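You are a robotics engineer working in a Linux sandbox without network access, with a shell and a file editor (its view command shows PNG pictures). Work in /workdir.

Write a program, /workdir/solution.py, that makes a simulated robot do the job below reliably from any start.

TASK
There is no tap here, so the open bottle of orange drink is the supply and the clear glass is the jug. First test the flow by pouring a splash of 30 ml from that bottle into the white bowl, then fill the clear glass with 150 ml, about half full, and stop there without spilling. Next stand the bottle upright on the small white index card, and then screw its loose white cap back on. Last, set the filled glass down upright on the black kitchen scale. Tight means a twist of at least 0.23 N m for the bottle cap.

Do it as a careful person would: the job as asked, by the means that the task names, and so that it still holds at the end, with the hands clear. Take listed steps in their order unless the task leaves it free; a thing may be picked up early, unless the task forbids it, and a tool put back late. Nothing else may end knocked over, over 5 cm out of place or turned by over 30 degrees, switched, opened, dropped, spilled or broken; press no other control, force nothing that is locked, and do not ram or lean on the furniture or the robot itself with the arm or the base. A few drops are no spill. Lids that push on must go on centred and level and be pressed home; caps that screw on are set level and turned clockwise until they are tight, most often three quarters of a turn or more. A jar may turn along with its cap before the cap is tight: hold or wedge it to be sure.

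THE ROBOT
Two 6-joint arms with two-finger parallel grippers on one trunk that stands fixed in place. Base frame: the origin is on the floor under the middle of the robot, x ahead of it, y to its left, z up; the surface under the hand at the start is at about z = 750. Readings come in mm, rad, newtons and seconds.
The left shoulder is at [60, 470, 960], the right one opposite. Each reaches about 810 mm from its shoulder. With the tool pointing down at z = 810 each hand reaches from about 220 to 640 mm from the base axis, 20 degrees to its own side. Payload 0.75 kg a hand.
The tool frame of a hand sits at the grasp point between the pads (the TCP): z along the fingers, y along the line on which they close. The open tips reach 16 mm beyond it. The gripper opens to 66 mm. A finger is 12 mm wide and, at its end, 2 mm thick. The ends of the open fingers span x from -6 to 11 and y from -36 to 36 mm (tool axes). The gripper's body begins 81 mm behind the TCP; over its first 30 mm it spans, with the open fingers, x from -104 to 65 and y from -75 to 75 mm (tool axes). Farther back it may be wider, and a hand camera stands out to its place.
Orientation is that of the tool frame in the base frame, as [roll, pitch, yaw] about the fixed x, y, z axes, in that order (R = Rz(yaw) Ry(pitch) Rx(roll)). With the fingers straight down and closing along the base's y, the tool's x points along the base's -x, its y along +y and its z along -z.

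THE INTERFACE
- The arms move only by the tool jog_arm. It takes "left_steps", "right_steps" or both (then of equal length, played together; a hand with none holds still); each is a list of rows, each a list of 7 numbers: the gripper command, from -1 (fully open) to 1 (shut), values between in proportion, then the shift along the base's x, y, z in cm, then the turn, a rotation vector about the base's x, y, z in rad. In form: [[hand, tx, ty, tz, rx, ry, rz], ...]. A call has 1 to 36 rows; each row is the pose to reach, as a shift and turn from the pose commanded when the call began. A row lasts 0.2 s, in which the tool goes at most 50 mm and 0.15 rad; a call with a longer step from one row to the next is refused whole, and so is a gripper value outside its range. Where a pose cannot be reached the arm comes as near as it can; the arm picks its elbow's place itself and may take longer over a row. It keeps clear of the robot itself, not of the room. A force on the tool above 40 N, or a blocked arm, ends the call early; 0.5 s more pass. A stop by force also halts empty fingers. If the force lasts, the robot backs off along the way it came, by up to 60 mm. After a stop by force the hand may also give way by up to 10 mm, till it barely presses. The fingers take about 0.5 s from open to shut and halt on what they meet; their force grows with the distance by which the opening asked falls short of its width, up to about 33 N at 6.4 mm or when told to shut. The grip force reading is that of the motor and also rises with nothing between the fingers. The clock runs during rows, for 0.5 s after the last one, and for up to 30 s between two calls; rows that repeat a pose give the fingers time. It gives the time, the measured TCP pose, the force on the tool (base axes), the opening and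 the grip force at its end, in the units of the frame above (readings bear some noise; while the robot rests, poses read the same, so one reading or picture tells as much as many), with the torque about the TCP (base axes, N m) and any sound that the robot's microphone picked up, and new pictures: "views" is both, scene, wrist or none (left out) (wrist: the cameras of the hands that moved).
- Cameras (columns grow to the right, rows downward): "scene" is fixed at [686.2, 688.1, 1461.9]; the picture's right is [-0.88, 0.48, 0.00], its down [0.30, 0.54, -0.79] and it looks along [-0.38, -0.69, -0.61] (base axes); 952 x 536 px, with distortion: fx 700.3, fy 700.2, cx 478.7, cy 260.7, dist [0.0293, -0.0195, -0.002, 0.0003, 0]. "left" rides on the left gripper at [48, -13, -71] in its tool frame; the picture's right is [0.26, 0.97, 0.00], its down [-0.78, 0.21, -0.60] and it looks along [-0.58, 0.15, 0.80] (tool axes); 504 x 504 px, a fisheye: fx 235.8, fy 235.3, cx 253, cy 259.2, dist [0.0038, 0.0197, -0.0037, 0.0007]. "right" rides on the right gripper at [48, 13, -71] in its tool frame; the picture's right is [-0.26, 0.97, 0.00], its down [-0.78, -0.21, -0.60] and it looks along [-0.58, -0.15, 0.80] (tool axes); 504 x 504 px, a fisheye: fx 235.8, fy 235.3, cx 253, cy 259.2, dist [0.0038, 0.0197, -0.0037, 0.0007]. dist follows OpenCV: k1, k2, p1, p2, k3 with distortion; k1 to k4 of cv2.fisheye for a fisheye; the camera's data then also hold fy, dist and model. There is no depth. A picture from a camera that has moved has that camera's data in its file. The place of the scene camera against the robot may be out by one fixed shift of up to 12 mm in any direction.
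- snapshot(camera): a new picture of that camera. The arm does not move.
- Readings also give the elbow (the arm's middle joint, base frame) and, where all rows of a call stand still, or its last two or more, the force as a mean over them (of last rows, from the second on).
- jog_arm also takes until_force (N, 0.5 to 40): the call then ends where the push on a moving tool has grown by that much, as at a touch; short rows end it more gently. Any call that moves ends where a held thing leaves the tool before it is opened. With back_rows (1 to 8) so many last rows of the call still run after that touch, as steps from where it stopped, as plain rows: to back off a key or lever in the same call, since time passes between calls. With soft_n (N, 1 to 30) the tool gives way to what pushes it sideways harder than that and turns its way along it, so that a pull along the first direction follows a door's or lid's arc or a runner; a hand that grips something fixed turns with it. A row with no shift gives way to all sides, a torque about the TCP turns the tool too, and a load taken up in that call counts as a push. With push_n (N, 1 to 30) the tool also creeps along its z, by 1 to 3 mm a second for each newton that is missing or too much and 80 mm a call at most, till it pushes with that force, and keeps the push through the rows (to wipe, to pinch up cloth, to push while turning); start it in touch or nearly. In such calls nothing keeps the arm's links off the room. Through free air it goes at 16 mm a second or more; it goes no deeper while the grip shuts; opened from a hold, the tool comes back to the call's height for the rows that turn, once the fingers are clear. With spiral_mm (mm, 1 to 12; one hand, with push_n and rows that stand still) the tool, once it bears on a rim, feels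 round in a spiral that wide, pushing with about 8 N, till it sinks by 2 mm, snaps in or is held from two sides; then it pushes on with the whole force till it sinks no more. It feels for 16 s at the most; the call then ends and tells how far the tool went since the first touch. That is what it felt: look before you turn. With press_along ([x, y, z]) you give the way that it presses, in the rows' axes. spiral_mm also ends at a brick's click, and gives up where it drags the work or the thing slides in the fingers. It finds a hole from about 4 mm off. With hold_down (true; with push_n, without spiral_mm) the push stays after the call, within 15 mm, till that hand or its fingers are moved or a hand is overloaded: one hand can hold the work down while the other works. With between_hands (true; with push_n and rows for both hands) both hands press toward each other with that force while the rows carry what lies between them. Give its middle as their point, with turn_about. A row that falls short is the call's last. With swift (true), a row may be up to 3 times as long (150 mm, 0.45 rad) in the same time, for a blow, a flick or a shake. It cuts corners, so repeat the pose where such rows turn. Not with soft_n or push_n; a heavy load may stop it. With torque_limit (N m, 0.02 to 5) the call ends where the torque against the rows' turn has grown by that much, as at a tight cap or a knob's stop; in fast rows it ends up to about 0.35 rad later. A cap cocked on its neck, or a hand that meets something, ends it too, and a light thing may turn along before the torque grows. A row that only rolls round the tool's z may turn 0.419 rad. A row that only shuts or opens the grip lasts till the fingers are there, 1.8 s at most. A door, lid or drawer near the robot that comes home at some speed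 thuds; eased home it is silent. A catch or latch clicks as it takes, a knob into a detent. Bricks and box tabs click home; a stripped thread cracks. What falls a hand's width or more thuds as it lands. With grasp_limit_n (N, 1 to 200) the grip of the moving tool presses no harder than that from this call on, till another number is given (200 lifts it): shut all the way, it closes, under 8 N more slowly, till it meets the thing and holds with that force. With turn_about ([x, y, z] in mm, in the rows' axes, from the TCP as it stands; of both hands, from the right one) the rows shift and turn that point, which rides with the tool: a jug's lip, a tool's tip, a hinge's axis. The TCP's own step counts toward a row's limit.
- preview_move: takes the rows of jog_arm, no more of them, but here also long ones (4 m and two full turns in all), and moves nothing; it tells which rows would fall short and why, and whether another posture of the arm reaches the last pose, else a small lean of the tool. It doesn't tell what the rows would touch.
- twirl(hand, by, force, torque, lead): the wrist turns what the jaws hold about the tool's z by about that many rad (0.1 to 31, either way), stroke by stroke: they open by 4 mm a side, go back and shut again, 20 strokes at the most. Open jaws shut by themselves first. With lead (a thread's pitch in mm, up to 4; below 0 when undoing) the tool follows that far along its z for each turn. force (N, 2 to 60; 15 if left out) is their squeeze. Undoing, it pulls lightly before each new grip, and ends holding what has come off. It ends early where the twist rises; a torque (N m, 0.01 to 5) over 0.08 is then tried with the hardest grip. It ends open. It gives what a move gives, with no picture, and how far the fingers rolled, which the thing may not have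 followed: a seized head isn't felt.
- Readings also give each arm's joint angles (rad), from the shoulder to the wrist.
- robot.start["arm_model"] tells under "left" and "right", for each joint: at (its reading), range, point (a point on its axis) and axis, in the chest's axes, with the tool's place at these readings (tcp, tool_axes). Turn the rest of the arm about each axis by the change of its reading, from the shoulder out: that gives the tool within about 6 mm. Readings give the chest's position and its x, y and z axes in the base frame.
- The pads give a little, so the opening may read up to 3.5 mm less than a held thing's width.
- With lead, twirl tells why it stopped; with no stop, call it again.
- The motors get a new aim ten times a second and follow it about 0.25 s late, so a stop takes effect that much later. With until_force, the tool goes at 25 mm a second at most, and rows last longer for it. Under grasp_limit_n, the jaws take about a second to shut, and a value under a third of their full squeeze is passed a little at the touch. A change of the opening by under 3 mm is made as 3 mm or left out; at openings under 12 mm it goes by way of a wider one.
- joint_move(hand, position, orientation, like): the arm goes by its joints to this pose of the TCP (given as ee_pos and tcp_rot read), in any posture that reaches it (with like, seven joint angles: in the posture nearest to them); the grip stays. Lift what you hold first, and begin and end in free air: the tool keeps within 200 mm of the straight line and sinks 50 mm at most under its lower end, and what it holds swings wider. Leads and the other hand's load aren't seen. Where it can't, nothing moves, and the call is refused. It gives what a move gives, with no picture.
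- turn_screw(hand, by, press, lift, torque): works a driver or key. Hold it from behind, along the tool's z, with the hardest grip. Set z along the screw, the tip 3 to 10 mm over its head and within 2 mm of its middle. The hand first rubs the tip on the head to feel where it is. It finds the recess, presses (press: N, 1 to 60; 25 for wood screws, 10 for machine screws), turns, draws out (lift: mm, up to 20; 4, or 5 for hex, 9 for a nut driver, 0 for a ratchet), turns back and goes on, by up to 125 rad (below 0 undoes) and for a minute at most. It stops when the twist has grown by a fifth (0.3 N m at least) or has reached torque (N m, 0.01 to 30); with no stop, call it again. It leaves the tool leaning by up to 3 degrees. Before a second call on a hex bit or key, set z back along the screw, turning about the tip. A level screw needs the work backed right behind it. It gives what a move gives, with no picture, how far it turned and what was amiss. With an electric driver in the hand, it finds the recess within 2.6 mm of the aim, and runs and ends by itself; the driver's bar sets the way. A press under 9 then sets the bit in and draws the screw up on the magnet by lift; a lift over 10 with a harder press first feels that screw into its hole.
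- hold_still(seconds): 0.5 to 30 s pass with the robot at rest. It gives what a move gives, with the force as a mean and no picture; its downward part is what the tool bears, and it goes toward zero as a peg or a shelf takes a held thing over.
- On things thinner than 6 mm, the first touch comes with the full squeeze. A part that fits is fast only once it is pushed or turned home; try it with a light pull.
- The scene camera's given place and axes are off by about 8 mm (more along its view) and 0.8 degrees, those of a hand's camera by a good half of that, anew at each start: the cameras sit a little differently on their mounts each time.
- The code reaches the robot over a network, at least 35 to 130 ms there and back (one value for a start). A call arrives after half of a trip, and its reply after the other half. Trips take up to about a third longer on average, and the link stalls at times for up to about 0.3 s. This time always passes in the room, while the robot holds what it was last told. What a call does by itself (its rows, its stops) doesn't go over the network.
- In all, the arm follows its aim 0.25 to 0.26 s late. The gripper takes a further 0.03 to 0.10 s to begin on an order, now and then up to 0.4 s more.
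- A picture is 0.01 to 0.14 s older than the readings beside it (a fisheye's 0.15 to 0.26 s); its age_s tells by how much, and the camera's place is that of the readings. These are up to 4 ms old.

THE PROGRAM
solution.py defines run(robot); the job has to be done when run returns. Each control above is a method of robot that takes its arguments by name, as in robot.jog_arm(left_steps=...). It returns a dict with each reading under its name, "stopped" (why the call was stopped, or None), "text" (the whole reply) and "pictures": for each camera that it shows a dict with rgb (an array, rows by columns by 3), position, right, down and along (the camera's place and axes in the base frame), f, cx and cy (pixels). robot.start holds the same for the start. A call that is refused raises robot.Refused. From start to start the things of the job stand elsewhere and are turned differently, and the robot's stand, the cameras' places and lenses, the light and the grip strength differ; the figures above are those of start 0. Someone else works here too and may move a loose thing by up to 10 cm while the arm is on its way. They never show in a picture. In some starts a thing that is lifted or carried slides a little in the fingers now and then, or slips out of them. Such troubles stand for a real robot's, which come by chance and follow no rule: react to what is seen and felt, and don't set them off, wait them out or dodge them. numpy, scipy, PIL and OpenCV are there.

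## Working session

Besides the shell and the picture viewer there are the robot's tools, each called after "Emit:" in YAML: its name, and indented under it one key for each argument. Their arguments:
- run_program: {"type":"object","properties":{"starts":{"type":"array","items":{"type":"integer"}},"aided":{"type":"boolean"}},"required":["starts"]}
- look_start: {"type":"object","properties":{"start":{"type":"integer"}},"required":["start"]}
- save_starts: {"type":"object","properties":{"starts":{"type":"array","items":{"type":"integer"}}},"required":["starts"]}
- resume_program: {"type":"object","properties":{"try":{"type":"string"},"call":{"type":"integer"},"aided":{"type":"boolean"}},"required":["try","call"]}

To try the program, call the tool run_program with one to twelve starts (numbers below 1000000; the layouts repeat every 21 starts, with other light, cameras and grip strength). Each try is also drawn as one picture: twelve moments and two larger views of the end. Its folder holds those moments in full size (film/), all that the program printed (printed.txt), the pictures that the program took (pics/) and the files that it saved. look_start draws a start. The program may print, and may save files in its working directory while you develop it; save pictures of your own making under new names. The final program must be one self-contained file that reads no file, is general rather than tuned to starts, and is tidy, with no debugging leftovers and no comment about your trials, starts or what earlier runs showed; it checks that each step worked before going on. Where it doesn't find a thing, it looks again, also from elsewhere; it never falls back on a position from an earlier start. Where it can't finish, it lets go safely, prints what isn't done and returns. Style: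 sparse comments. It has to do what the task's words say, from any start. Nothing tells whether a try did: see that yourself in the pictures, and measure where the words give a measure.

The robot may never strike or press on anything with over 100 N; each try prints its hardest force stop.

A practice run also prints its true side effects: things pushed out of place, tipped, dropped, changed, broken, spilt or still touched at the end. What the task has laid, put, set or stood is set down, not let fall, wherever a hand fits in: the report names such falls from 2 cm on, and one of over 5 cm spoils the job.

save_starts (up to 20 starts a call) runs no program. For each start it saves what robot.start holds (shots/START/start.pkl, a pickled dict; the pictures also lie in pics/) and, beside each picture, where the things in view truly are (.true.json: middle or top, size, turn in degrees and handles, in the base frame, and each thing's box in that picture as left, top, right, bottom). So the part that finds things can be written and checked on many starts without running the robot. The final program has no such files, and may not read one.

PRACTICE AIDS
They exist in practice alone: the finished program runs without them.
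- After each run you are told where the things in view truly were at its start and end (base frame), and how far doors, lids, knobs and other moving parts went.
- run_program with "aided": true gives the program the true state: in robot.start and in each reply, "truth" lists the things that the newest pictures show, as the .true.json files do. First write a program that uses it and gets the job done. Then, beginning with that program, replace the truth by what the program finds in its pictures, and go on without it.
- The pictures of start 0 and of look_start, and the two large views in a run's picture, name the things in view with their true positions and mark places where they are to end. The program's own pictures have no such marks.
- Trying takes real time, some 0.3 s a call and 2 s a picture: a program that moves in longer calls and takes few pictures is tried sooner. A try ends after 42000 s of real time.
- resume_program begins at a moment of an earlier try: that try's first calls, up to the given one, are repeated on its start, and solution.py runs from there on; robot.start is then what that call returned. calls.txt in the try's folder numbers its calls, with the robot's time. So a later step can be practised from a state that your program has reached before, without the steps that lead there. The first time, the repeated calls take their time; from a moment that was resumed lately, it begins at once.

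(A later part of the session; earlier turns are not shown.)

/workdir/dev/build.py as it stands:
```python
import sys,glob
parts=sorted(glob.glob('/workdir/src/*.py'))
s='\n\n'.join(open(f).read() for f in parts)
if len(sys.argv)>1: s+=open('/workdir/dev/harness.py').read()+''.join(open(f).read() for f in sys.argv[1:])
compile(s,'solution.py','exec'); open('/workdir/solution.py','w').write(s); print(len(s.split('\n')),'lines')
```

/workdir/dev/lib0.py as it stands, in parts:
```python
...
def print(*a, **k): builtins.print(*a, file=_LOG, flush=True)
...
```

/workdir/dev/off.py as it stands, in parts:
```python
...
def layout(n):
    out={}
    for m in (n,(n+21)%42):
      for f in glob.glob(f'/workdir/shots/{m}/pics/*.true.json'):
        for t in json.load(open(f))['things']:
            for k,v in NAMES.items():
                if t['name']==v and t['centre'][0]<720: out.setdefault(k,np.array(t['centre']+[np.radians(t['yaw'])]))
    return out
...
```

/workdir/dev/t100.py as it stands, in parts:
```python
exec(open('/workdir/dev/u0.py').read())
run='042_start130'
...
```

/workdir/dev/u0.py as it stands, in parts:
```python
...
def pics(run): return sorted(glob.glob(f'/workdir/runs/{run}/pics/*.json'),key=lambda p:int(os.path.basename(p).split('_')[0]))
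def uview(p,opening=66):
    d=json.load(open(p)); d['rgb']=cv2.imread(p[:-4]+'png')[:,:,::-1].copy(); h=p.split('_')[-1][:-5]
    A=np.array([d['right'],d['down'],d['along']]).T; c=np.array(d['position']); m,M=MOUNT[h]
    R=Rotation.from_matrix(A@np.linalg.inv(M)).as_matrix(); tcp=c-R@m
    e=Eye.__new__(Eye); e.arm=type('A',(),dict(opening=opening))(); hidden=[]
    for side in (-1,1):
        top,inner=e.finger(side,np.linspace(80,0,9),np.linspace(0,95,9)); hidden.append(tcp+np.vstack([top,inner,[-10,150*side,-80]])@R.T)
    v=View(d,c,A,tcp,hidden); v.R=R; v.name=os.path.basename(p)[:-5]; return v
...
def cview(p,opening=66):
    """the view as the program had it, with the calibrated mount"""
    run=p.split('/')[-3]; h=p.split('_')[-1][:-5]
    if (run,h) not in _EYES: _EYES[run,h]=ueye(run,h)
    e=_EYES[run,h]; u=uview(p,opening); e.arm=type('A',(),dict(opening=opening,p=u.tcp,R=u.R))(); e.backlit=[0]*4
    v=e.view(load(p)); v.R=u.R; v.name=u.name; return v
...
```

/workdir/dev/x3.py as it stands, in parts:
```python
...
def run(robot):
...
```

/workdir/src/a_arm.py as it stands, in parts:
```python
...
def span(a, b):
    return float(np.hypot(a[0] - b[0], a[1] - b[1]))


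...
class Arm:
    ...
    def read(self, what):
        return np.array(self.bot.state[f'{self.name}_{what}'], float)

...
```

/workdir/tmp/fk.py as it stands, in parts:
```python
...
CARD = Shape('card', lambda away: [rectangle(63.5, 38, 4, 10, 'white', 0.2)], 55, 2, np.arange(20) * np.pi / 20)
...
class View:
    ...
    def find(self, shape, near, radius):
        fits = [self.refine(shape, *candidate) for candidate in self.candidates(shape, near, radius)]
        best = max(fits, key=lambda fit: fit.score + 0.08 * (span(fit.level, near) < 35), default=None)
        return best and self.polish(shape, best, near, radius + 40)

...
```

Emit:
run_program:
  starts: [135,129,136,130]
  aided: true

```text
start 135: the program ran to its end; ended at 394 s after 213 calls; force stops 0; side effects: none; picture: runs/043_start135/film.png
truly, at the start (base frame, mm): sports drink bottle middle [560.0, -40.0, 852.0], turned -90.0 degrees; cereal bowl middle [528.0, 340.0, 784.0], turned 87.0 degrees; tumbler middle [532.0, 61.0, 796.0], turned 6.0 degrees; index card middle [547.0, -183.0, 751.0], turned 100.0 degrees; kitchen scale middle [350.0, 84.0, 759.0], turned 160.0 degrees; kitchen scale tare button middle [328.0, 184.0, 769.0], slid to -0.0 (shut 0.0, open 2.0); bottle cap middle [430.0, -90.0, 757.0], turned -90.0 degrees; paracord middle [630.0, 203.0, 753.0]; shaker lid middle [677.0, 285.0, 831.0], turned -52.0 degrees; pepper dial middle [676.0, 286.0, 830.0], turned to 90.0 degrees (shut 0.0, open 90.0); cord lock middle [635.0, -619.0, 756.0], turned -75.0 degrees
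truly, at the end (base frame, mm): sports drink bottle middle [541.0, -181.0, 854.0], turned -93.0 degrees; cereal bowl middle [528.0, 340.0, 784.0], turned 87.0 degrees; tumbler middle [340.0, 72.0, 814.0], turned -9.0 degrees; index card middle [547.0, -183.0, 751.0], turned 100.0 degrees; kitchen scale middle [350.0, 84.0, 759.0], turned 160.0 degrees; bottle cap middle [541.0, -181.0, 952.0], turned -37.0 degrees; paracord offcut middle [571.0, -406.0, 752.0]; shaker lid middle [677.0, 285.0, 831.0], turned -52.0 degrees; pepper dial middle [676.0, 286.0, 830.0], turned to 90.0 degrees (shut 0.0, open 90.0); paracord offcut middle [566.0, 576.0, 752.0]; pepper shaker middle [677.0, 285.0, 791.0], turned -52.0 degrees; shaker lid middle [706.0, 248.0, 831.0], turned -70.0 degrees; salt dial middle [707.0, 248.0, 830.0], turned to 0.0 degrees (shut 0.0, open 90.0); cord lock middle [635.0, -619.0, 756.0], turned -75.0 degrees; paracord middle [653.0, -265.0, 753.0]; salt shaker middle [706.0, 248.0, 791.0], turned -70.0 degrees
truly, parts that move: kitchen scale tare button slides from 0 (shut) to 2 (open) mm: -0 at the start, -0 to -0 on the way, -0 at the end; pepper dial turns from 0 (shut) to 90 (open) degrees: 90 at the start, 90 to 90 on the way, 90 at the end; salt dial turns from 0 (shut) to 90 (open) degrees: 0 at the start, 0 to 0 on the way, 0 at the end; left sunglasses arm turns from 0 (shut) to 82 (open) degrees: -0 at the start, -0 to -0 on the way, -0 at the end; right sunglasses arm turns from 0 (shut) to 90 (open) degrees: 0 at the start, 0 to 0 on the way, 0 at the end

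start 129: the program ran to its end; ended at 406 s after 245 calls; force stops 0; side effects: none; picture: runs/043_start129/film.png
truly, at the start (base frame, mm): sports drink bottle middle [539.0, 12.0, 852.0], turned -9.0 degrees; cereal bowl middle [369.0, 358.0, 784.0], turned 36.0 degrees; tumbler middle [536.0, 209.0, 796.0], turned -169.0 degrees; index card middle [527.0, -141.0, 751.0], turned 92.0 degrees; kitchen scale middle [365.0, 120.0, 759.0], turned -90.0 degrees; kitchen scale tare button middle [279.0, 65.0, 769.0], slid to -0.0 (shut 0.0, open 2.0); bottle cap middle [430.0, -40.0, 757.0], turned -90.0 degrees; cord lock middle [635.0, -569.0, 756.0], turned -75.0 degrees
truly, at the end (base frame, mm): sports drink bottle middle [536.0, -140.0, 854.0], turned -19.0 degrees; cereal bowl middle [369.0, 358.0, 784.0], turned 36.0 degrees; tumbler middle [360.0, 102.0, 814.0], turned 177.0 degrees; index card middle [528.0, -141.0, 751.0], turned 92.0 degrees; kitchen scale middle [365.0, 120.0, 759.0], turned -90.0 degrees; bottle cap middle [536.0, -140.0, 952.0], turned -54.0 degrees; shaker lid middle [676.0, 336.0, 831.0], turned -52.0 degrees; pepper dial middle [676.0, 336.0, 830.0], turned to 90.0 degrees (shut 0.0, open 90.0); paracord offcut middle [571.0, -356.0, 752.0]; shaker lid middle [706.0, 298.0, 831.0], turned -70.0 degrees; salt dial middle [707.0, 298.0, 830.0], turned to 0.0 degrees (shut 0.0, open 90.0); pepper shaker middle [676.0, 336.0, 791.0], turned -52.0 degrees; paracord offcut middle [566.0, 626.0, 752.0]; cord lock middle [635.0, -569.0, 756.0], turned -75.0 degrees; salt shaker middle [706.0, 298.0, 791.0], turned -70.0 degrees; paracord middle [630.0, 253.0, 753.0]
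truly, parts that move: kitchen scale tare button slides from 0 (shut) to 2 (open) mm: -0 at the start, -0 to -0 on the way, -0 at the end; pepper dial turns from 0 (shut) to 90 (open) degrees: 90 at the start, 90 to 90 on the way, 90 at the end; salt dial turns from 0 (shut) to 90 (open) degrees: 0 at the start, 0 to 0 on the way, 0 at the end; right sunglasses arm turns from 0 (shut) to 90 (open) degrees: 0 at the start, 0 to 0 on the way, 0 at the end; left sunglasses arm turns from 0 (shut) to 82 (open) degrees: -0 at the start, -0 to -0 on the way, -0 at the end

start 136: the program ran to its end; ended at 380 s after 216 calls; force stops 0; side effects: none; picture: runs/043_start136/film.png
truly, at the start (base frame, mm): sports drink bottle middle [545.0, -39.0, 852.0], turned 24.0 degrees; cereal bowl middle [463.0, 281.0, 784.0], turned -96.0 degrees; tumbler middle [523.0, 130.0, 796.0], turned -39.0 degrees; index card middle [530.0, -150.0, 751.0], turned -90.0 degrees; kitchen scale middle [340.0, 67.0, 759.0], turned 3.0 degrees; kitchen scale tare button middle [399.0, -16.0, 769.0], slid to -0.0 (shut 0.0, open 2.0); bottle cap middle [430.0, -90.0, 757.0], turned -90.0 degrees
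truly, at the end (base frame, mm): sports drink bottle middle [526.0, -156.0, 854.0], turned 20.0 degrees; cereal bowl middle [463.0, 281.0, 784.0], turned -96.0 degrees; tumbler middle [343.0, 71.0, 814.0], turned -55.0 degrees; index card middle [530.0, -150.0, 751.0], turned -90.0 degrees; kitchen scale middle [340.0, 67.0, 759.0], turned 3.0 degrees; bottle cap middle [526.0, -156.0, 952.0], turned -34.0 degrees; paracord offcut middle [571.0, -406.0, 752.0]; shaker lid middle [677.0, 285.0, 831.0], turned -52.0 degrees; pepper dial middle [676.0, 286.0, 830.0], turned to 90.0 degrees (shut 0.0, open 90.0); paracord offcut middle [566.0, 576.0, 752.0]; shaker lid middle [706.0, 248.0, 831.0], turned -70.0 degrees; pepper shaker middle [677.0, 285.0, 791.0], turned -52.0 degrees; salt dial middle [707.0, 248.0, 830.0], turned to 0.0 degrees (shut 0.0, open 90.0); cord lock middle [635.0, -619.0, 756.0], turned -75.0 degrees; paracord middle [653.0, -265.0, 753.0]; salt shaker middle [706.0, 248.0, 791.0], turned -70.0 degrees
truly, parts that move: kitchen scale tare button slides from 0 (shut) to 2 (open) mm: -0 at the start, -0 to -0 on the way, -0 at the end; pepper dial turns from 0 (shut) to 90 (open) degrees: 90 at the start, 90 to 90 on the way, 90 at the end; salt dial turns from 0 (shut) to 90 (open) degrees: 0 at the start, 0 to 0 on the way, 0 at the end; left sunglasses arm turns from 0 (shut) to 82 (open) degrees: -0 at the start, -0 to -0 on the way, -0 at the end; right sunglasses arm turns from 0 (shut) to 90 (open) degrees: 0 at the start, 0 to 0 on the way, 0 at the end; spark wheel turns from 0 (shut) to 360 (open) degrees: 0 at the start, 0 to 0 on the way, 0 at the end

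start 130: the program ran to its end; ended at 535 s after 326 calls; force stops 0; side effects: none; picture: runs/043_start130/film.png
truly, at the start (base frame, mm): sports drink bottle middle [561.0, -68.0, 852.0], turned 3.0 degrees; cereal bowl middle [474.0, 212.0, 784.0], turned -2.0 degrees; tumbler middle [552.0, 79.0, 796.0], turned -87.0 degrees; index card middle [545.0, -216.0, 751.0], turned 94.0 degrees; kitchen scale middle [365.0, 20.0, 759.0], turned -90.0 degrees; kitchen scale tare button middle [279.0, -35.0, 769.0], slid to -0.0 (shut 0.0, open 2.0); bottle cap middle [430.0, -140.0, 757.0], turned -90.0 degrees
truly, at the end (base frame, mm): sports drink bottle middle [520.0, -169.0, 854.0], turned -7.0 degrees; cereal bowl middle [474.0, 212.0, 784.0], turned -2.0 degrees; tumbler middle [552.0, 79.0, 796.0], turned -87.0 degrees; index card middle [533.0, -194.0, 751.0], turned 93.0 degrees; kitchen scale middle [365.0, 20.0, 759.0], turned -90.0 degrees; bottle cap middle [527.0, -172.0, 958.0], turned 174.0 degrees; kitchen scale tare button middle [279.0, -35.0, 769.0], slid to -0.0 (shut 0.0, open 2.0); paracord offcut middle [566.0, 526.0, 752.0]; shaker lid middle [676.0, 236.0, 831.0], turned -52.0 degrees; pepper dial middle [676.0, 236.0, 830.0], turned to 90.0 degrees (shut 0.0, open 90.0); pepper shaker middle [676.0, 236.0, 791.0], turned -52.0 degrees; shaker lid middle [706.0, 198.0, 831.0], turned -70.0 degrees; salt dial middle [707.0, 198.0, 830.0], turned to 0.0 degrees (shut 0.0, open 90.0)
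truly, parts that move: kitchen scale tare button slides from 0 (shut) to 2 (open) mm: -0 at the start, -0 to -0 on the way, -0 at the end; pepper dial turns from 0 (shut) to 90 (open) degrees: 90 at the start, 90 to 90 on the way, 90 at the end; salt dial turns from 0 (shut) to 90 (open) degrees: 0 at the start, 0 to 0 on the way, 0 at the end; left sunglasses arm turns from 0 (shut) to 82 (open) degrees: -0 at the start, -0 to -0 on the way, -0 at the end; right sunglasses arm turns from 0 (shut) to 90 (open) degrees: 0 at the start, 0 to 0 on the way, 0 at the end; spark wheel turns from 0 (shut) to 360 (open) degrees: 0 at the start, 0 to 0 on the way, 0 at the end
Looking for the cap, as the cap is not on the bottle.
```

```bash
cd /workdir; python3 dev/build.py; for n in 135 130; do echo == $n; cut -c1-200 runs/043_start$n/log.txt; done
```

```text
1654 lines
== 135
32 card ([547, -183, 751], 100, 815)
44 draw_card None ([547, -183, 751], 100, 815) [ 528.3 -182.1  751.7]
75 spot_on_card [ 536.1 -198.1  753.8] ([547, -183, 751], 100, 815) [ 540.9 -203.5  753.8] [ 3.7 32.1  0. ]
92 on_card True ([547, -183, 751], 100, 815) B ([536, -182, 854], -101, 807) cap ([430, -90, 757], -90, 671)
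158   L hold_bottle<screw_on 55.2 z 919.46 r 790.12 F [ 3.  -1.   7.1] g 33.7
158 hold_bottle [ 551.2 -168.8  938.4] 55.2 B ([539, -180, 854], -97, 807) cap ([451, -432, 1086], -131, 983)
175   L seat_cap<screw_on 55.2 z 920.48 r 789.96 F [-11.    7.9  10.7] g 32.5
178   L seat_cap<screw_on 54.6 z 920.42 r 790.22 F [-6.9  4.2  9.9] g 32.7
181   L seat_cap<screw_on 54.0 z 921.39 r 790.39 F [-2.   0.2  8.1] g 32.9
181 check_cap None [ 538.3 -182.7  959.9] B ([540, -180, 854], -96, 808) cap ([541, -179, 955], -131, 808)
186   L over_cap<tighten_cap 53.1 z 922.2 r 790.47 F [-2.   0.3  7. ] g 32.8
188   L over_cap<tighten_cap 52.5 z 922.2 r 790.47 F [-0.4  0.4  7.5] g 33.0
188 over_cap [ 536.7 -183.3  959.8] B ([540, -180, 854], -96, 808) cap ([540, -180, 955], -130, 808)
193   L over_cap<tighten_cap 51.9 z 923.78 r 790.55 F [ 0.7 -1.2  7.8] g 30.5
193 over_cap [ 541.  -183.8  966. ] B ([540, -180, 854], -96, 808) cap ([540, -180, 955], -130, 808)
202   L turn_cap<tighten_cap 51.3 z 923.78 r 790.55 F [-1.4  0.5  8.1] g 28.7
202 turn_cap False 1.4 -0.03 51.3
211 over_cap [ 541.8 -184.5  964.4] B ([540, -180, 854], -95, 808) cap ([540, -180, 954], 150, 808)
215   L tighten_cap<screw_on 50.7 z 923.84 r 790.56 F [-2.1  0.8  7.8] g 27.4
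221 turn_cap False 2.8 -0.06 50.7
230 over_cap [ 542.3 -184.9  963.6] B ([540, -180, 854], -95, 808) cap ([540, -180, 953], 70, 808)
239   L turn_cap<tighten_cap 50.1 z 925.63 r 790.82 F [-1.6  0.8  7.8] g 30.8
239 turn_cap False 4.21 -0.15 50.1
248 over_cap [ 542.2 -184.9  963.3] B ([541, -180, 854], -95, 809) cap ([541, -180, 952], -11, 809)
260 turn_cap True 4.72 0.53 49.8
265 over_cap [ 539.9 -184.9  960.4] B ([541, -180, 854], -95, 809) cap ([541, -180, 952], -39, 809)
271   L hands_off<screw_on 40.8 z 934.41 r 792.15 F [-0.1 -1.9  0.6] g 32.6
314 on_card True ([547, -183, 751], 100, 815) B ([541, -181, 854], -93, 809) cap ([541, -181, 952], -37, 809)
325 CAPPED B ([541, -181, 854], -93, 809) cap ([541, -181, 952], -37, 809) ([547, -183, 751], 100, 815)
351   G take_glass<carry rise 36.38 burden 575.42 slide 0.0 ([546, 60, 829], 10, 636)
351   G take_glass<carry rise 36.38 burden 575.42 slide 0.0 ([546, 60, 830], 10, 636)
353   G onto_scale<carry rise 35.84 burden 571.04 slide 5.1 ([549, 63, 831], 25, 636)
354   G onto_scale<carry rise 54.84 burden 567.63 slide 5.1 ([544, 65, 850], 25, 631)
356   G onto_scale<carry rise 155.08 burden 536.64 slide 5.1 ([519, 87, 949], 25, 598)
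358   G onto_scale<carry rise 49.44 burden 515.33 slide 5.1 ([501, 98, 844], 24, 577)
360   G onto_scale<carry rise 61.46 burden 513.78 slide 5.1 ([502, 101, 856], 24, 576)
363   G onto_scale<carry rise 66.42 burden 427.06 slide 5.1 ([339, 75, 860], -8, 484)
364   G onto_scale<carry rise 65.97 burden 427.05 slide 5.1 ([339, 75, 860], -8, 484)
365   G onto_scale<carry rise 65.97 burden 427.05 slide 5.1 ([339, 75, 860], -8, 484)
366   G onto_scale<carry rise 63.89 burden 427.01 slide 5.1 ([339, 77, 858], -8, 482)
366   G onto_scale<carry rise 63.89 burden 427.01 slide 5.1 ([339, 77, 858], -8, 482)
367   G set_down<onto_scale rise 40.19 burden 429.91 slide 4.35 ([340, 73, 834], -8, 486)
368   G set_down<onto_scale rise 36.73 burden 427.52 slide 4.35 ([339, 75, 830], -8, 484)
369   G set_down<onto_scale rise 33.65 burden 427.29 slide 4.35 ([339, 75, 827], -8, 484)
370   G set_down<onto_scale rise 30.13 burden 426.58 slide 4.35 ([338, 76, 824], -8, 482)
371   G set_down<onto_scale rise 25.51 burden 425.73 slide 4.35 ([338, 76, 819], -8, 482)
372   G set_down<onto_scale rise 22.06 burden 426.62 slide 4.35 ([338, 75, 816], -8, 483)
373   G set_down<onto_scale rise 20.12 burden 427.18 slide 4.35 ([339, 74, 814], -8, 484)
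374   G set_down<onto_scale rise 19.68 burden 427.08 slide 4.35 ([339, 74, 814], -8, 484)
375   G set_down<onto_scale rise 19.48 burden 427.95 slide 4.35 ([340, 72, 814], -9, 487)
376   G set_down<onto_scale rise 19.63 burden 428.14 slide 4.35 ([340, 72, 814], -9, 487)
394 DONE ([340, 72, 814], -9, 487) ([350, 84, 759], 160, 483)
== 130
34 card ([545, -216, 751], 94, 840)
70 draw_card None ([533, -194, 751], 94, 815) [ 541.7 -215.5  753.3]
100 spot_on_card [ 520.4 -174.9  749.5] ([533, -194, 751], 94, 815) [ 526.2 -202.6  749.5] [-13.7 -18.6   0. ]
117 on_card True ([533, -194, 751], 94, 815) B ([524, -162, 854], -5, 784) cap ([430, -140, 757], -90, 713)
182   L hold_bottle<screw_on 53.0 z 925.65 r 781.34 F [ 7.  -8.2 -7.8] g 32.8
182 hold_bottle [ 508.7 -179.7  941.7] 53.0 B ([520, -167, 854], -5, 786) cap ([452, -432, 1087], -127, 984)
185   L seat_cap<screw_on 51.4 z 927.22 r 781.41 F [ 7.1 -8.5 -6.8] g 28.7
186   L over_neck<seat_cap 50.8 z 928.75 r 781.46 F [ 7.1 -7.3 -6.5] g 27.4
188   L over_neck<seat_cap 49.8 z 928.7 r 781.45 F [ 1.5 -1.2 -4.1] g 30.5
190   L seat_cap<screw_on 49.0 z 930.45 r 781.68 F [ 2.8 -1.5 -4.1] g 28.0
191   L seat_cap<screw_on 48.5 z 930.45 r 781.68 F [ 2.8 -2.9 -3. ] g 26.7
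193   L seat_cap<screw_on 47.9 z 930.26 r 781.71 F [ 0.5  0.  -3. ] g 30.9
194   L seat_cap<screw_on 47.4 z 931.82 r 781.76 F [ 0.6 -0.6 -3.6] g 29.2
196   L seat_cap<screw_on 46.6 z 931.82 r 781.76 F [ 2.  -1.3 -2. ] g 26.7
197   L seat_cap<screw_on 45.6 z 934.19 r 781.97 F [-0.4  4.2 -2.4] g 30.4
198   L seat_cap<screw_on 45.0 z 935.13 r 782.16 F [-1.6  2.4 -2.8] g 28.3
202   L seat_cap<screw_on 43.0 z 937.79 r 782.42 F [-1.9  4.9 -0.6] g 28.6
204   L seat_cap<screw_on 40.6 z 939.48 r 782.58 F [ 10.5 -12.5  -3. ] g 27.3
205 check_cap None [ 517.2 -165.4  963.5] B ([521, -167, 855], -3, 786) cap ([522, -167, 957], -129, 787)
207   L seat_cap<screw_on 39.8 z 940.21 r 782.59 F [ 1.9 -2.1 -3.3] g 31.8
213   L seat_cap<screw_on 39.7 z 939.01 r 782.4 F [ 2.4 -1.6 -2.2] g 31.6
224   L seat_cap<screw_on 39.4 z 940.5 r 782.42 F [ 3.3 -1.7 -2.3] g 30.5
227 check_cap None [ 515.9 -166.5  966.7] B ([520, -167, 854], -3, 786) cap ([520, -168, 959], -128, 787)
231   L over_neck<seat_cap 38.8 z 940.13 r 782.43 F [ 1.9 -2.3 -0.7] g 28.0
234   L over_neck<seat_cap 38.4 z 941.7 r 782.47 F [ 3.4 -1.6 -1. ] g 27.1
238   L seat_cap<screw_on 37.9 z 941.27 r 782.27 F [ 11.7 -12.8  -3.1] g 32.0
240   L seat_cap<screw_on 37.9 z 942.84 r 782.31 F [ 10.5 -11.8  -3.2] g 32.0
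243   L seat_cap<screw_on 37.8 z 941.36 r 782.39 F [-6.9  8.7  0.4] g 31.5
247   L seat_cap<screw_on 37.4 z 942.98 r 782.44 F [ 3.  -3.9 -1.4] g 30.3
254 check_cap None [ 505.3 -166.8  971.8] B ([520, -167, 854], -3, 786) cap ([509, -168, 965], -128, 780)
275   L seat_cap<screw_on 36.8 z 944.12 r 782.44 F [ 3.3  0.2 -1. ] g 28.2
276 check_cap None [ 525.5 -160.9  970.3] B ([522, -166, 855], -3, 786) cap ([528, -162, 965], -128, 786)
281   L over_cap<tighten_cap 36.2 z 943.76 r 782.46 F [ 0.5 -1.2 -1. ] g 26.8
281 over_cap [ 519.5 -163.8  970.7] B ([520, -167, 854], -3, 786) cap ([523, -165, 964], -128, 786)
286   L over_cap<tighten_cap 35.8 z 943.8 r 782.37 F [ 0.7  0.6 -0.9] g 31.7
288 over_cap [ 523.4 -167.4  973.4] B ([520, -167, 854], -3, 786) cap ([523, -166, 964], -128, 787)
433   L hold_bottle<tighten_cap 65.6 z 911.49 r 766.74 F [-0.2 -1.6  6.6] g 32.0
433 hold_bottle [ 492.8 -175.2  930.8] 65.6 B ([519, -169, 854], -4, 787) cap ([525, -165, 959], -124, 787)
446 over_cap [ 520.4 -152.9  955.2] B ([519, -169, 854], -3, 787) cap ([525, -165, 959], -124, 787)
457   L turn_cap<tighten_cap 64.8 z 914.1 r 767.02 F [-9.3 12.   7.7] g 29.1
457 turn_cap False 1.42 0.18 64.8
458   L over_cap<tighten_cap 64.8 z 912.57 r 766.92 F [-6.   6.4  6.9] g 28.9
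474 TROUBLE Lost the cap is not on the bottle B ([516, -170, 855], -7, 786) cap ([521, -173, 959], 174, 791)
474 over_cap None B ([516, -170, 855], -7, 786) cap ([521, -173, 959], 174, 791)
535 TROUBLE Trouble the right hand cannot reach [721.0, 228.0, 768.0] B ([520, -169, 854], -7, 787) cap ([527, -172, 958], 174, 794)
535 ERR Trouble('the right hand cannot reach [721.0, 228.0, 768.0]')
```

```bash
cd /workdir; for n in 129 136; do echo == $n; cut -c1-200 runs/043_start$n/log.txt; done
```

```text
== 129
32 card ([527, -141, 751], 92, 769)
43 draw_card None ([527, -141, 751], 92, 769) [ 519.3 -155.9  749.3]
87 spot_on_card [ 525.8 -135.   761.7] ([527, -141, 751], 92, 769) [ 525.8 -135.   761.7] [-0.1 12.5  0. ]
110 on_card True ([527, -141, 751], 92, 769) B ([524, -146, 854], -15, 771) cap ([430, -40, 757], -90, 630)
165   L hold_bottle<screw_on 52.6 z 924.38 r 760.04 F [-10.2  11.4   7.5] g 30.4
165 hold_bottle [ 533.4 -136.5  943.1] 52.6 B ([527, -145, 855], -15, 772) cap ([450, -433, 1089], -132, 984)
168   L seat_cap<screw_on 52.1 z 923.8 r 760.23 F [-7.2  9.2  6.5] g 29.3
173   L seat_cap<screw_on 54.0 z 924.6 r 760.36 F [-5.7  5.8  6.4] g 32.8
174   L seat_cap<screw_on 52.4 z 924.6 r 760.36 F [-5.   5.   6.4] g 29.7
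174   L seat_cap<screw_on 51.7 z 924.6 r 760.36 F [-4.1  5.1  5.9] g 28.2
180   L seat_cap<screw_on 53.4 z 925.92 r 760.63 F [-3.9  3.1  6.2] g 33.3
188 check_cap None [ 534.6 -144.1  970.3] B ([530, -143, 855], -15, 772) cap ([535, -141, 965], -140, 774)
190   L seat_cap<screw_on 52.8 z 926.8 r 760.87 F [-0.9  0.7  6. ] g 32.2
209   L seat_cap<screw_on 50.7 z 929.96 r 761.31 F [ 2.4 -0.9  6.3] g 31.1
210 check_cap None [ 534.6 -144.2  960. ] B ([535, -142, 854], -14, 775) cap ([535, -142, 955], -139, 775)
215 over_cap [ 534.5 -143.9  961. ] B ([535, -142, 854], -14, 775) cap ([535, -142, 955], -139, 775)
220 over_cap [ 533.2 -146.2  960.4] B ([535, -142, 854], -14, 775) cap ([535, -142, 955], -139, 775)
230   L turn_cap<tighten_cap 50.0 z 930.2 r 761.32 F [1.8 0.3 6.5] g 28.4
230 turn_cap False 1.38 0.21 50.0
238 over_cap [ 533.4 -146.8  959.3] B ([535, -142, 854], -14, 775) cap ([535, -142, 954], 143, 775)
250   L turn_cap<tighten_cap 49.0 z 930.06 r 761.34 F [-0.3  2.5  7.2] g 32.2
250 turn_cap False 2.75 0.1 49.0
258   L over_cap<tighten_cap 48.8 z 931.2 r 761.4 F [0.2 1.3 5.5] g 31.7
258 over_cap [ 533.6 -146.9  957.9] B ([535, -142, 854], -15, 775) cap ([535, -142, 953], 65, 775)
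267   L turn_cap<tighten_cap 48.1 z 931.29 r 761.53 F [1.2 0.7 6.6] g 28.7
267 turn_cap False 4.14 0.16 48.1
276 over_cap [ 533.6 -147.   956.9] B ([535, -142, 854], -15, 775) cap ([535, -142, 952], -13, 775)
281   L tighten_cap<screw_on 47.9 z 932.87 r 761.6 F [-0.7  1.8  7.2] g 28.0
287   L turn_cap<tighten_cap 47.3 z 932.82 r 761.58 F [1.7 1.5 7.1] g 27.0
289   L turn_cap<tighten_cap 46.7 z 933.27 r 761.61 F [-0.1  1.7  8.1] g 31.7
291   L turn_cap<tighten_cap 45.4 z 933.65 r 761.61 F [1.4 1.  8.5] g 26.8
291 turn_cap True 4.85 0.44 45.4
295 over_cap [ 534.5 -144.4  955.8] B ([536, -141, 854], -19, 775) cap ([536, -141, 952], -54, 775)
301   L hands_off<screw_on 41.0 z 938.96 r 763.04 F [-4.   5.6  1.4] g 29.6
328 on_card True ([528, -141, 751], 92, 770) B ([536, -140, 854], -19, 774) cap ([536, -140, 952], -54, 774)
339 CAPPED B ([536, -140, 854], -19, 774) cap ([536, -140, 952], -54, 774) ([528, -141, 751], 92, 770)
370   G take_glass<carry rise 24.62 burden 499.09 slide 0.0 ([545, 214, 822], -156, 548)
371   G take_glass<carry rise 33.26 burden 501.36 slide 0.0 ([546, 212, 830], -156, 550)
371   G take_glass<carry rise 33.26 burden 501.36 slide 0.0 ([546, 212, 830], -156, 550)
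373   G onto_scale<carry rise 59.64 burden 496.1 slide 0.17 ([542, 214, 857], -156, 546)
374   G onto_scale<carry rise 60.17 burden 496.07 slide 0.17 ([542, 214, 857], -156, 546)
378   G onto_scale<carry rise 65.74 burden 421.65 slide 0.17 ([358, 104, 862], 178, 472)
379   G onto_scale<carry rise 65.97 burden 422.21 slide 0.17 ([357, 103, 862], 178, 472)
380   G onto_scale<carry rise 60.6 burden 422.73 slide 0.17 ([359, 106, 856], 178, 471)
380   G onto_scale<carry rise 60.6 burden 422.73 slide 0.17 ([359, 106, 856], 178, 471)
382   G set_down<onto_scale rise 30.74 burden 424.96 slide -2.31 ([362, 105, 827], 178, 474)
383   G set_down<onto_scale rise 26.79 burden 421.68 slide -2.31 ([359, 107, 823], 178, 470)
384   G set_down<onto_scale rise 29.83 burden 422.89 slide -2.31 ([358, 106, 825], 178, 470)
385   G set_down<onto_scale rise 26.81 burden 424.0 slide -2.31 ([359, 104, 823], 178, 473)
386   G set_down<onto_scale rise 22.05 burden 424.28 slide -2.31 ([358, 103, 818], 178, 473)
387   G set_down<onto_scale rise 19.16 burden 423.3 slide -2.31 ([360, 105, 816], 178, 472)
388   G set_down<onto_scale rise 19.46 burden 423.88 slide -2.31 ([360, 105, 816], 178, 472)
388   G set_down<onto_scale rise 19.5 burden 424.37 slide -2.31 ([360, 104, 815], 177, 473)
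390   G set_down<onto_scale rise 19.47 burden 424.28 slide -2.31 ([360, 104, 815], 177, 473)
406 DONE ([360, 102, 814], 177, 475) ([365, 120, 759], -90, 464)
== 136
32 card ([530, -150, 751], -90, 778)
44 draw_card None ([530, -150, 751], -90, 778) [ 513.5 -141.9  754.4]
72 spot_on_card [ 527.7 -174.1  750.9] ([530, -150, 751], -90, 778) [ 527.7 -174.1  750.9] [-0.9 14.2  0. ]
87 on_card True ([530, -150, 751], -90, 778) B ([527, -155, 854], 18, 780) cap ([430, -90, 757], -90, 671)
160   L hold_bottle<screw_on 54.2 z 931.99 r 782.59 F [0.5 1.7 6.2] g 29.8
160 hold_bottle [ 534.1 -165.9  950.5] 54.2 B ([527, -155, 854], 18, 780) cap ([449, -433, 1092], -128, 983)
162   L seat_cap<screw_on 54.2 z 930.2 r 782.31 F [-0.5  2.   6.2] g 29.5
169   L seat_cap<screw_on 54.2 z 931.53 r 782.48 F [0.  3.  5.7] g 29.9
182   L seat_cap<screw_on 57.4 z 932.09 r 782.45 F [2.2 0.4 5.7] g 31.4
185 check_cap None [ 524.6 -157.7  960.7] B ([528, -155, 854], 19, 781) cap ([528, -154, 955], -126, 780)
190 over_cap [ 522.2 -159.   960.7] B ([527, -156, 854], 19, 781) cap ([526, -155, 955], -126, 780)
195 over_cap [ 527.6 -159.3  968.8] B ([527, -156, 854], 19, 781) cap ([526, -155, 955], -126, 780)
205 turn_cap False 1.4 -0.09 57.0
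207   L over_cap<tighten_cap 56.7 z 932.09 r 782.45 F [0.8 0.9 5.7] g 32.0
213 over_cap [ 527.3 -159.7  968.1] B ([526, -156, 854], 19, 780) cap ([526, -156, 954], 155, 780)
222 turn_cap False 2.82 -0.15 56.7
230 over_cap [ 527.9 -160.   967.5] B ([526, -156, 854], 19, 780) cap ([526, -156, 953], 74, 780)
241 turn_cap False 4.23 -0.04 56.7
242   L over_cap<tighten_cap 56.3 z 932.57 r 782.54 F [1.6 0.8 5.4] g 32.1
249 over_cap [ 527.9 -159.8  967.1] B ([526, -156, 854], 20, 780) cap ([526, -156, 952], -7, 780)
259 turn_cap True 4.74 0.48 56.3
264 over_cap [ 525.2 -160.4  963.3] B ([526, -156, 854], 20, 780) cap ([526, -156, 952], -34, 780)
302 on_card True ([530, -150, 751], -90, 778) B ([526, -156, 854], 20, 780) cap ([526, -156, 952], -34, 780)
313 CAPPED B ([526, -156, 854], 20, 780) cap ([526, -156, 952], -34, 780) ([530, -150, 751], -90, 778)
344   G take_glass<carry rise 30.08 burden 530.45 slide 0.0 ([528, 133, 826], -33, 577)
344   G take_glass<carry rise 30.08 burden 530.45 slide 0.0 ([528, 133, 827], -33, 577)
346   G onto_scale<carry rise 54.52 burden 525.76 slide 1.09 ([524, 135, 852], -33, 572)
347   G onto_scale<carry rise 97.73 burden 515.71 slide 1.09 ([515, 141, 894], -33, 561)
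349   G onto_scale<carry rise 67.68 burden 507.01 slide 1.09 ([510, 146, 863], -33, 554)
350   G onto_scale<carry rise 60.49 burden 504.11 slide 1.09 ([507, 148, 856], -33, 551)
353   G onto_scale<carry rise 57.8 burden 440.39 slide 1.09 ([342, 74, 855], -54, 486)
353   G onto_scale<carry rise 57.8 burden 440.39 slide 1.09 ([342, 74, 855], -54, 486)
355   G set_down<onto_scale rise 36.64 burden 440.22 slide 1.57 ([341, 74, 832], -54, 486)
356   G set_down<onto_scale rise 33.61 burden 440.57 slide 1.57 ([342, 74, 829], -54, 486)
357   G set_down<onto_scale rise 29.48 burden 440.27 slide 1.57 ([342, 74, 826], -54, 486)
358   G set_down<onto_scale rise 25.68 burden 439.75 slide 1.57 ([342, 74, 822], -54, 486)
358   G set_down<onto_scale rise 21.54 burden 440.23 slide 1.57 ([342, 74, 818], -54, 486)
360   G set_down<onto_scale rise 18.56 burden 440.79 slide 1.57 ([342, 74, 815], -54, 486)
360   G set_down<onto_scale rise 18.43 burden 441.21 slide 1.57 ([343, 73, 815], -55, 487)
362   G set_down<onto_scale rise 18.52 burden 442.01 slide 1.57 ([343, 71, 815], -55, 489)
362   G set_down<onto_scale rise 18.02 burden 441.99 slide 1.57 ([343, 71, 815], -56, 489)
380 DONE ([343, 71, 814], -55, 489) ([340, 67, 759], 3, 491)
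```

```bash
cd /workdir
cat > dev/t101.py <<'E'
exec(open('/workdir/dev/u0.py').read())
from multiprocessing import Pool
def job(run):
    n=int(run.split('start')[-1]); L=layout(n%21); out=[]
    P=pics(run)
    try:
      for p in P[3:]:
        if 'scene' in p: continue
        u=uview(p); h=p.split('_')[-1][:-5]
        views={(400,280,1090):(430,230),(360,-160,1090):(440,-80),(420,170,1090):(430,80),(420,-240,1090):(450,-170)}
        spot=next((s for k,s in views.items() if np.linalg.norm(u.tcp-k)<14),None)
        k=int(os.path.basename(p).split('_')[0])
        if k<150: continue
        if spot:
            v=cview(p); s=v.find(CARD,np.array(spot,float),260)
            if s: out.append((run,v.name,'survey',round(span(s.level,L['card'])),round(s.score,2)))
            if h=='right': after=k
        elif h=='right' and out and out[-1][2] in('survey',) and 'right' in out[-1][1]:
            v=cview(p); s=v.find(CARD,L['card'][:2],130)
            if s: out.append((run,v.name,'near',round(span(s.level,L['card'])),round(s.score,2)))
            break
    except Exception as e: out.append((run,repr(e)))
    return out
runs=[os.path.basename(r) for k in ('029','035','042') for r in sorted(glob.glob(f'/workdir/runs/{k}_start*'))]
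with Pool(os.cpu_count()) as pool:
    for o in pool.map(job,runs):
        if o: print(o[0][0],' | '.join(' '.join(map(str,x[1:])) for x in o))
E
nproc; time python3 dev/t101.py
```

```text
2
029_start105 213_left survey 345 0.62 | 215_right survey 12 1.0 | 220_right near 10 1.0
029_start106 348_left survey 303 0.59 | 350_right survey 19 1.0 | 355_right near 11 1.0
029_start107 195_left survey 249 0.68 | 197_right survey 8 0.99 | 202_right near 19 0.98
029_start108 192_left survey 228 0.73 | 194_right survey 17 1.0 | 200_right near 6 0.96
029_start109 319_left survey 379 0.75 | 322_right survey 12 1.0 | 326_right near 4 0.87
029_start110 354_left survey 483 0.64 | 356_right survey 7 1.0 | 361_right near 19 0.96
029_start111 276_left survey 344 0.6 | 279_right survey 9 1.0 | 283_right near 37 1.0
029_start112 196_left survey 215 0.66 | 198_right survey 18 1.0 | 204_right near 21 0.93
029_start113 227_left survey 305 0.58 | 229_right survey 25 1.0 | 234_right near 5 0.88
029_start114 267_left survey 644 0.49 | 270_right survey 11 1.0 | 274_right near 3 0.92
029_start115 207_left survey 440 0.59 | 209_right survey 20 1.0 | 214_right near 23 1.0
029_start116 211_left survey 228 0.56 | 213_right survey 15 1.0 | 218_right near 5 0.83
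035_start118 363_left survey 209 0.67 | 365_right survey 6 1.0 | 370_right near 14 0.97
035_start119 245_left survey 251 0.69 | 247_right survey 14 1.0 | 252_right near 32 0.98
035_start121 206_left survey 338 0.58 | 208_right survey 7 0.99 | 213_right near 7 0.92
035_start122 228_left survey 96 0.63 | 230_right survey 7 1.0 | 235_right near 3 0.99
035_start123 236_left survey 228 0.53 | 238_right survey 20 0.99 | 243_right near 20 0.98
035_start124 203_left survey 512 0.7 | 205_right survey 19 1.0 | 211_right near 16 1.0
035_start125 217_left survey 261 0.64 | 219_right survey 15 1.0 | 224_right near 7 0.88
035_start126 244_left survey 195 0.64 | 246_right survey 14 1.0 | 251_right near 14 1.0
035_start127 214_left survey 313 0.54 | 216_right survey 12 1.0 | 221_right near 6 0.98
035_start128 168_left survey 251 0.63 | 170_right survey 9 1.0 | 176_right near 19 0.95
042_start129 230_left survey 228 0.66 | 232_right survey 16 1.0 | 237_right near 7 0.98
042_start130 245_left survey 371 0.81 | 247_right survey 12 1.0 | 252_right near 163 0.63
042_start131 209_left survey 367 0.59 | 211_right survey 8 1.0 | 216_right near 17 0.97
042_start132 255_left survey 233 0.57 | 257_right survey 8 1.0 | 262_right near 37 1.0
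042_start133 179_left survey 223 0.65 | 181_right survey 16 1.0 | 186_right near 23 0.95
042_start134 202_left survey 309 0.6 | 204_right survey 24 1.0 | 209_right near 7 0.83
042_start135 225_left survey 647 0.53 | 227_right survey 17 1.0 | 232_right near 23 1.0
042_start136 281_left survey 313 0.62 | 283_right survey 20 0.98 | 288_right near 26 1.0
real	2m3.673s
user	3m26.137s
sys	0m5.080s
```

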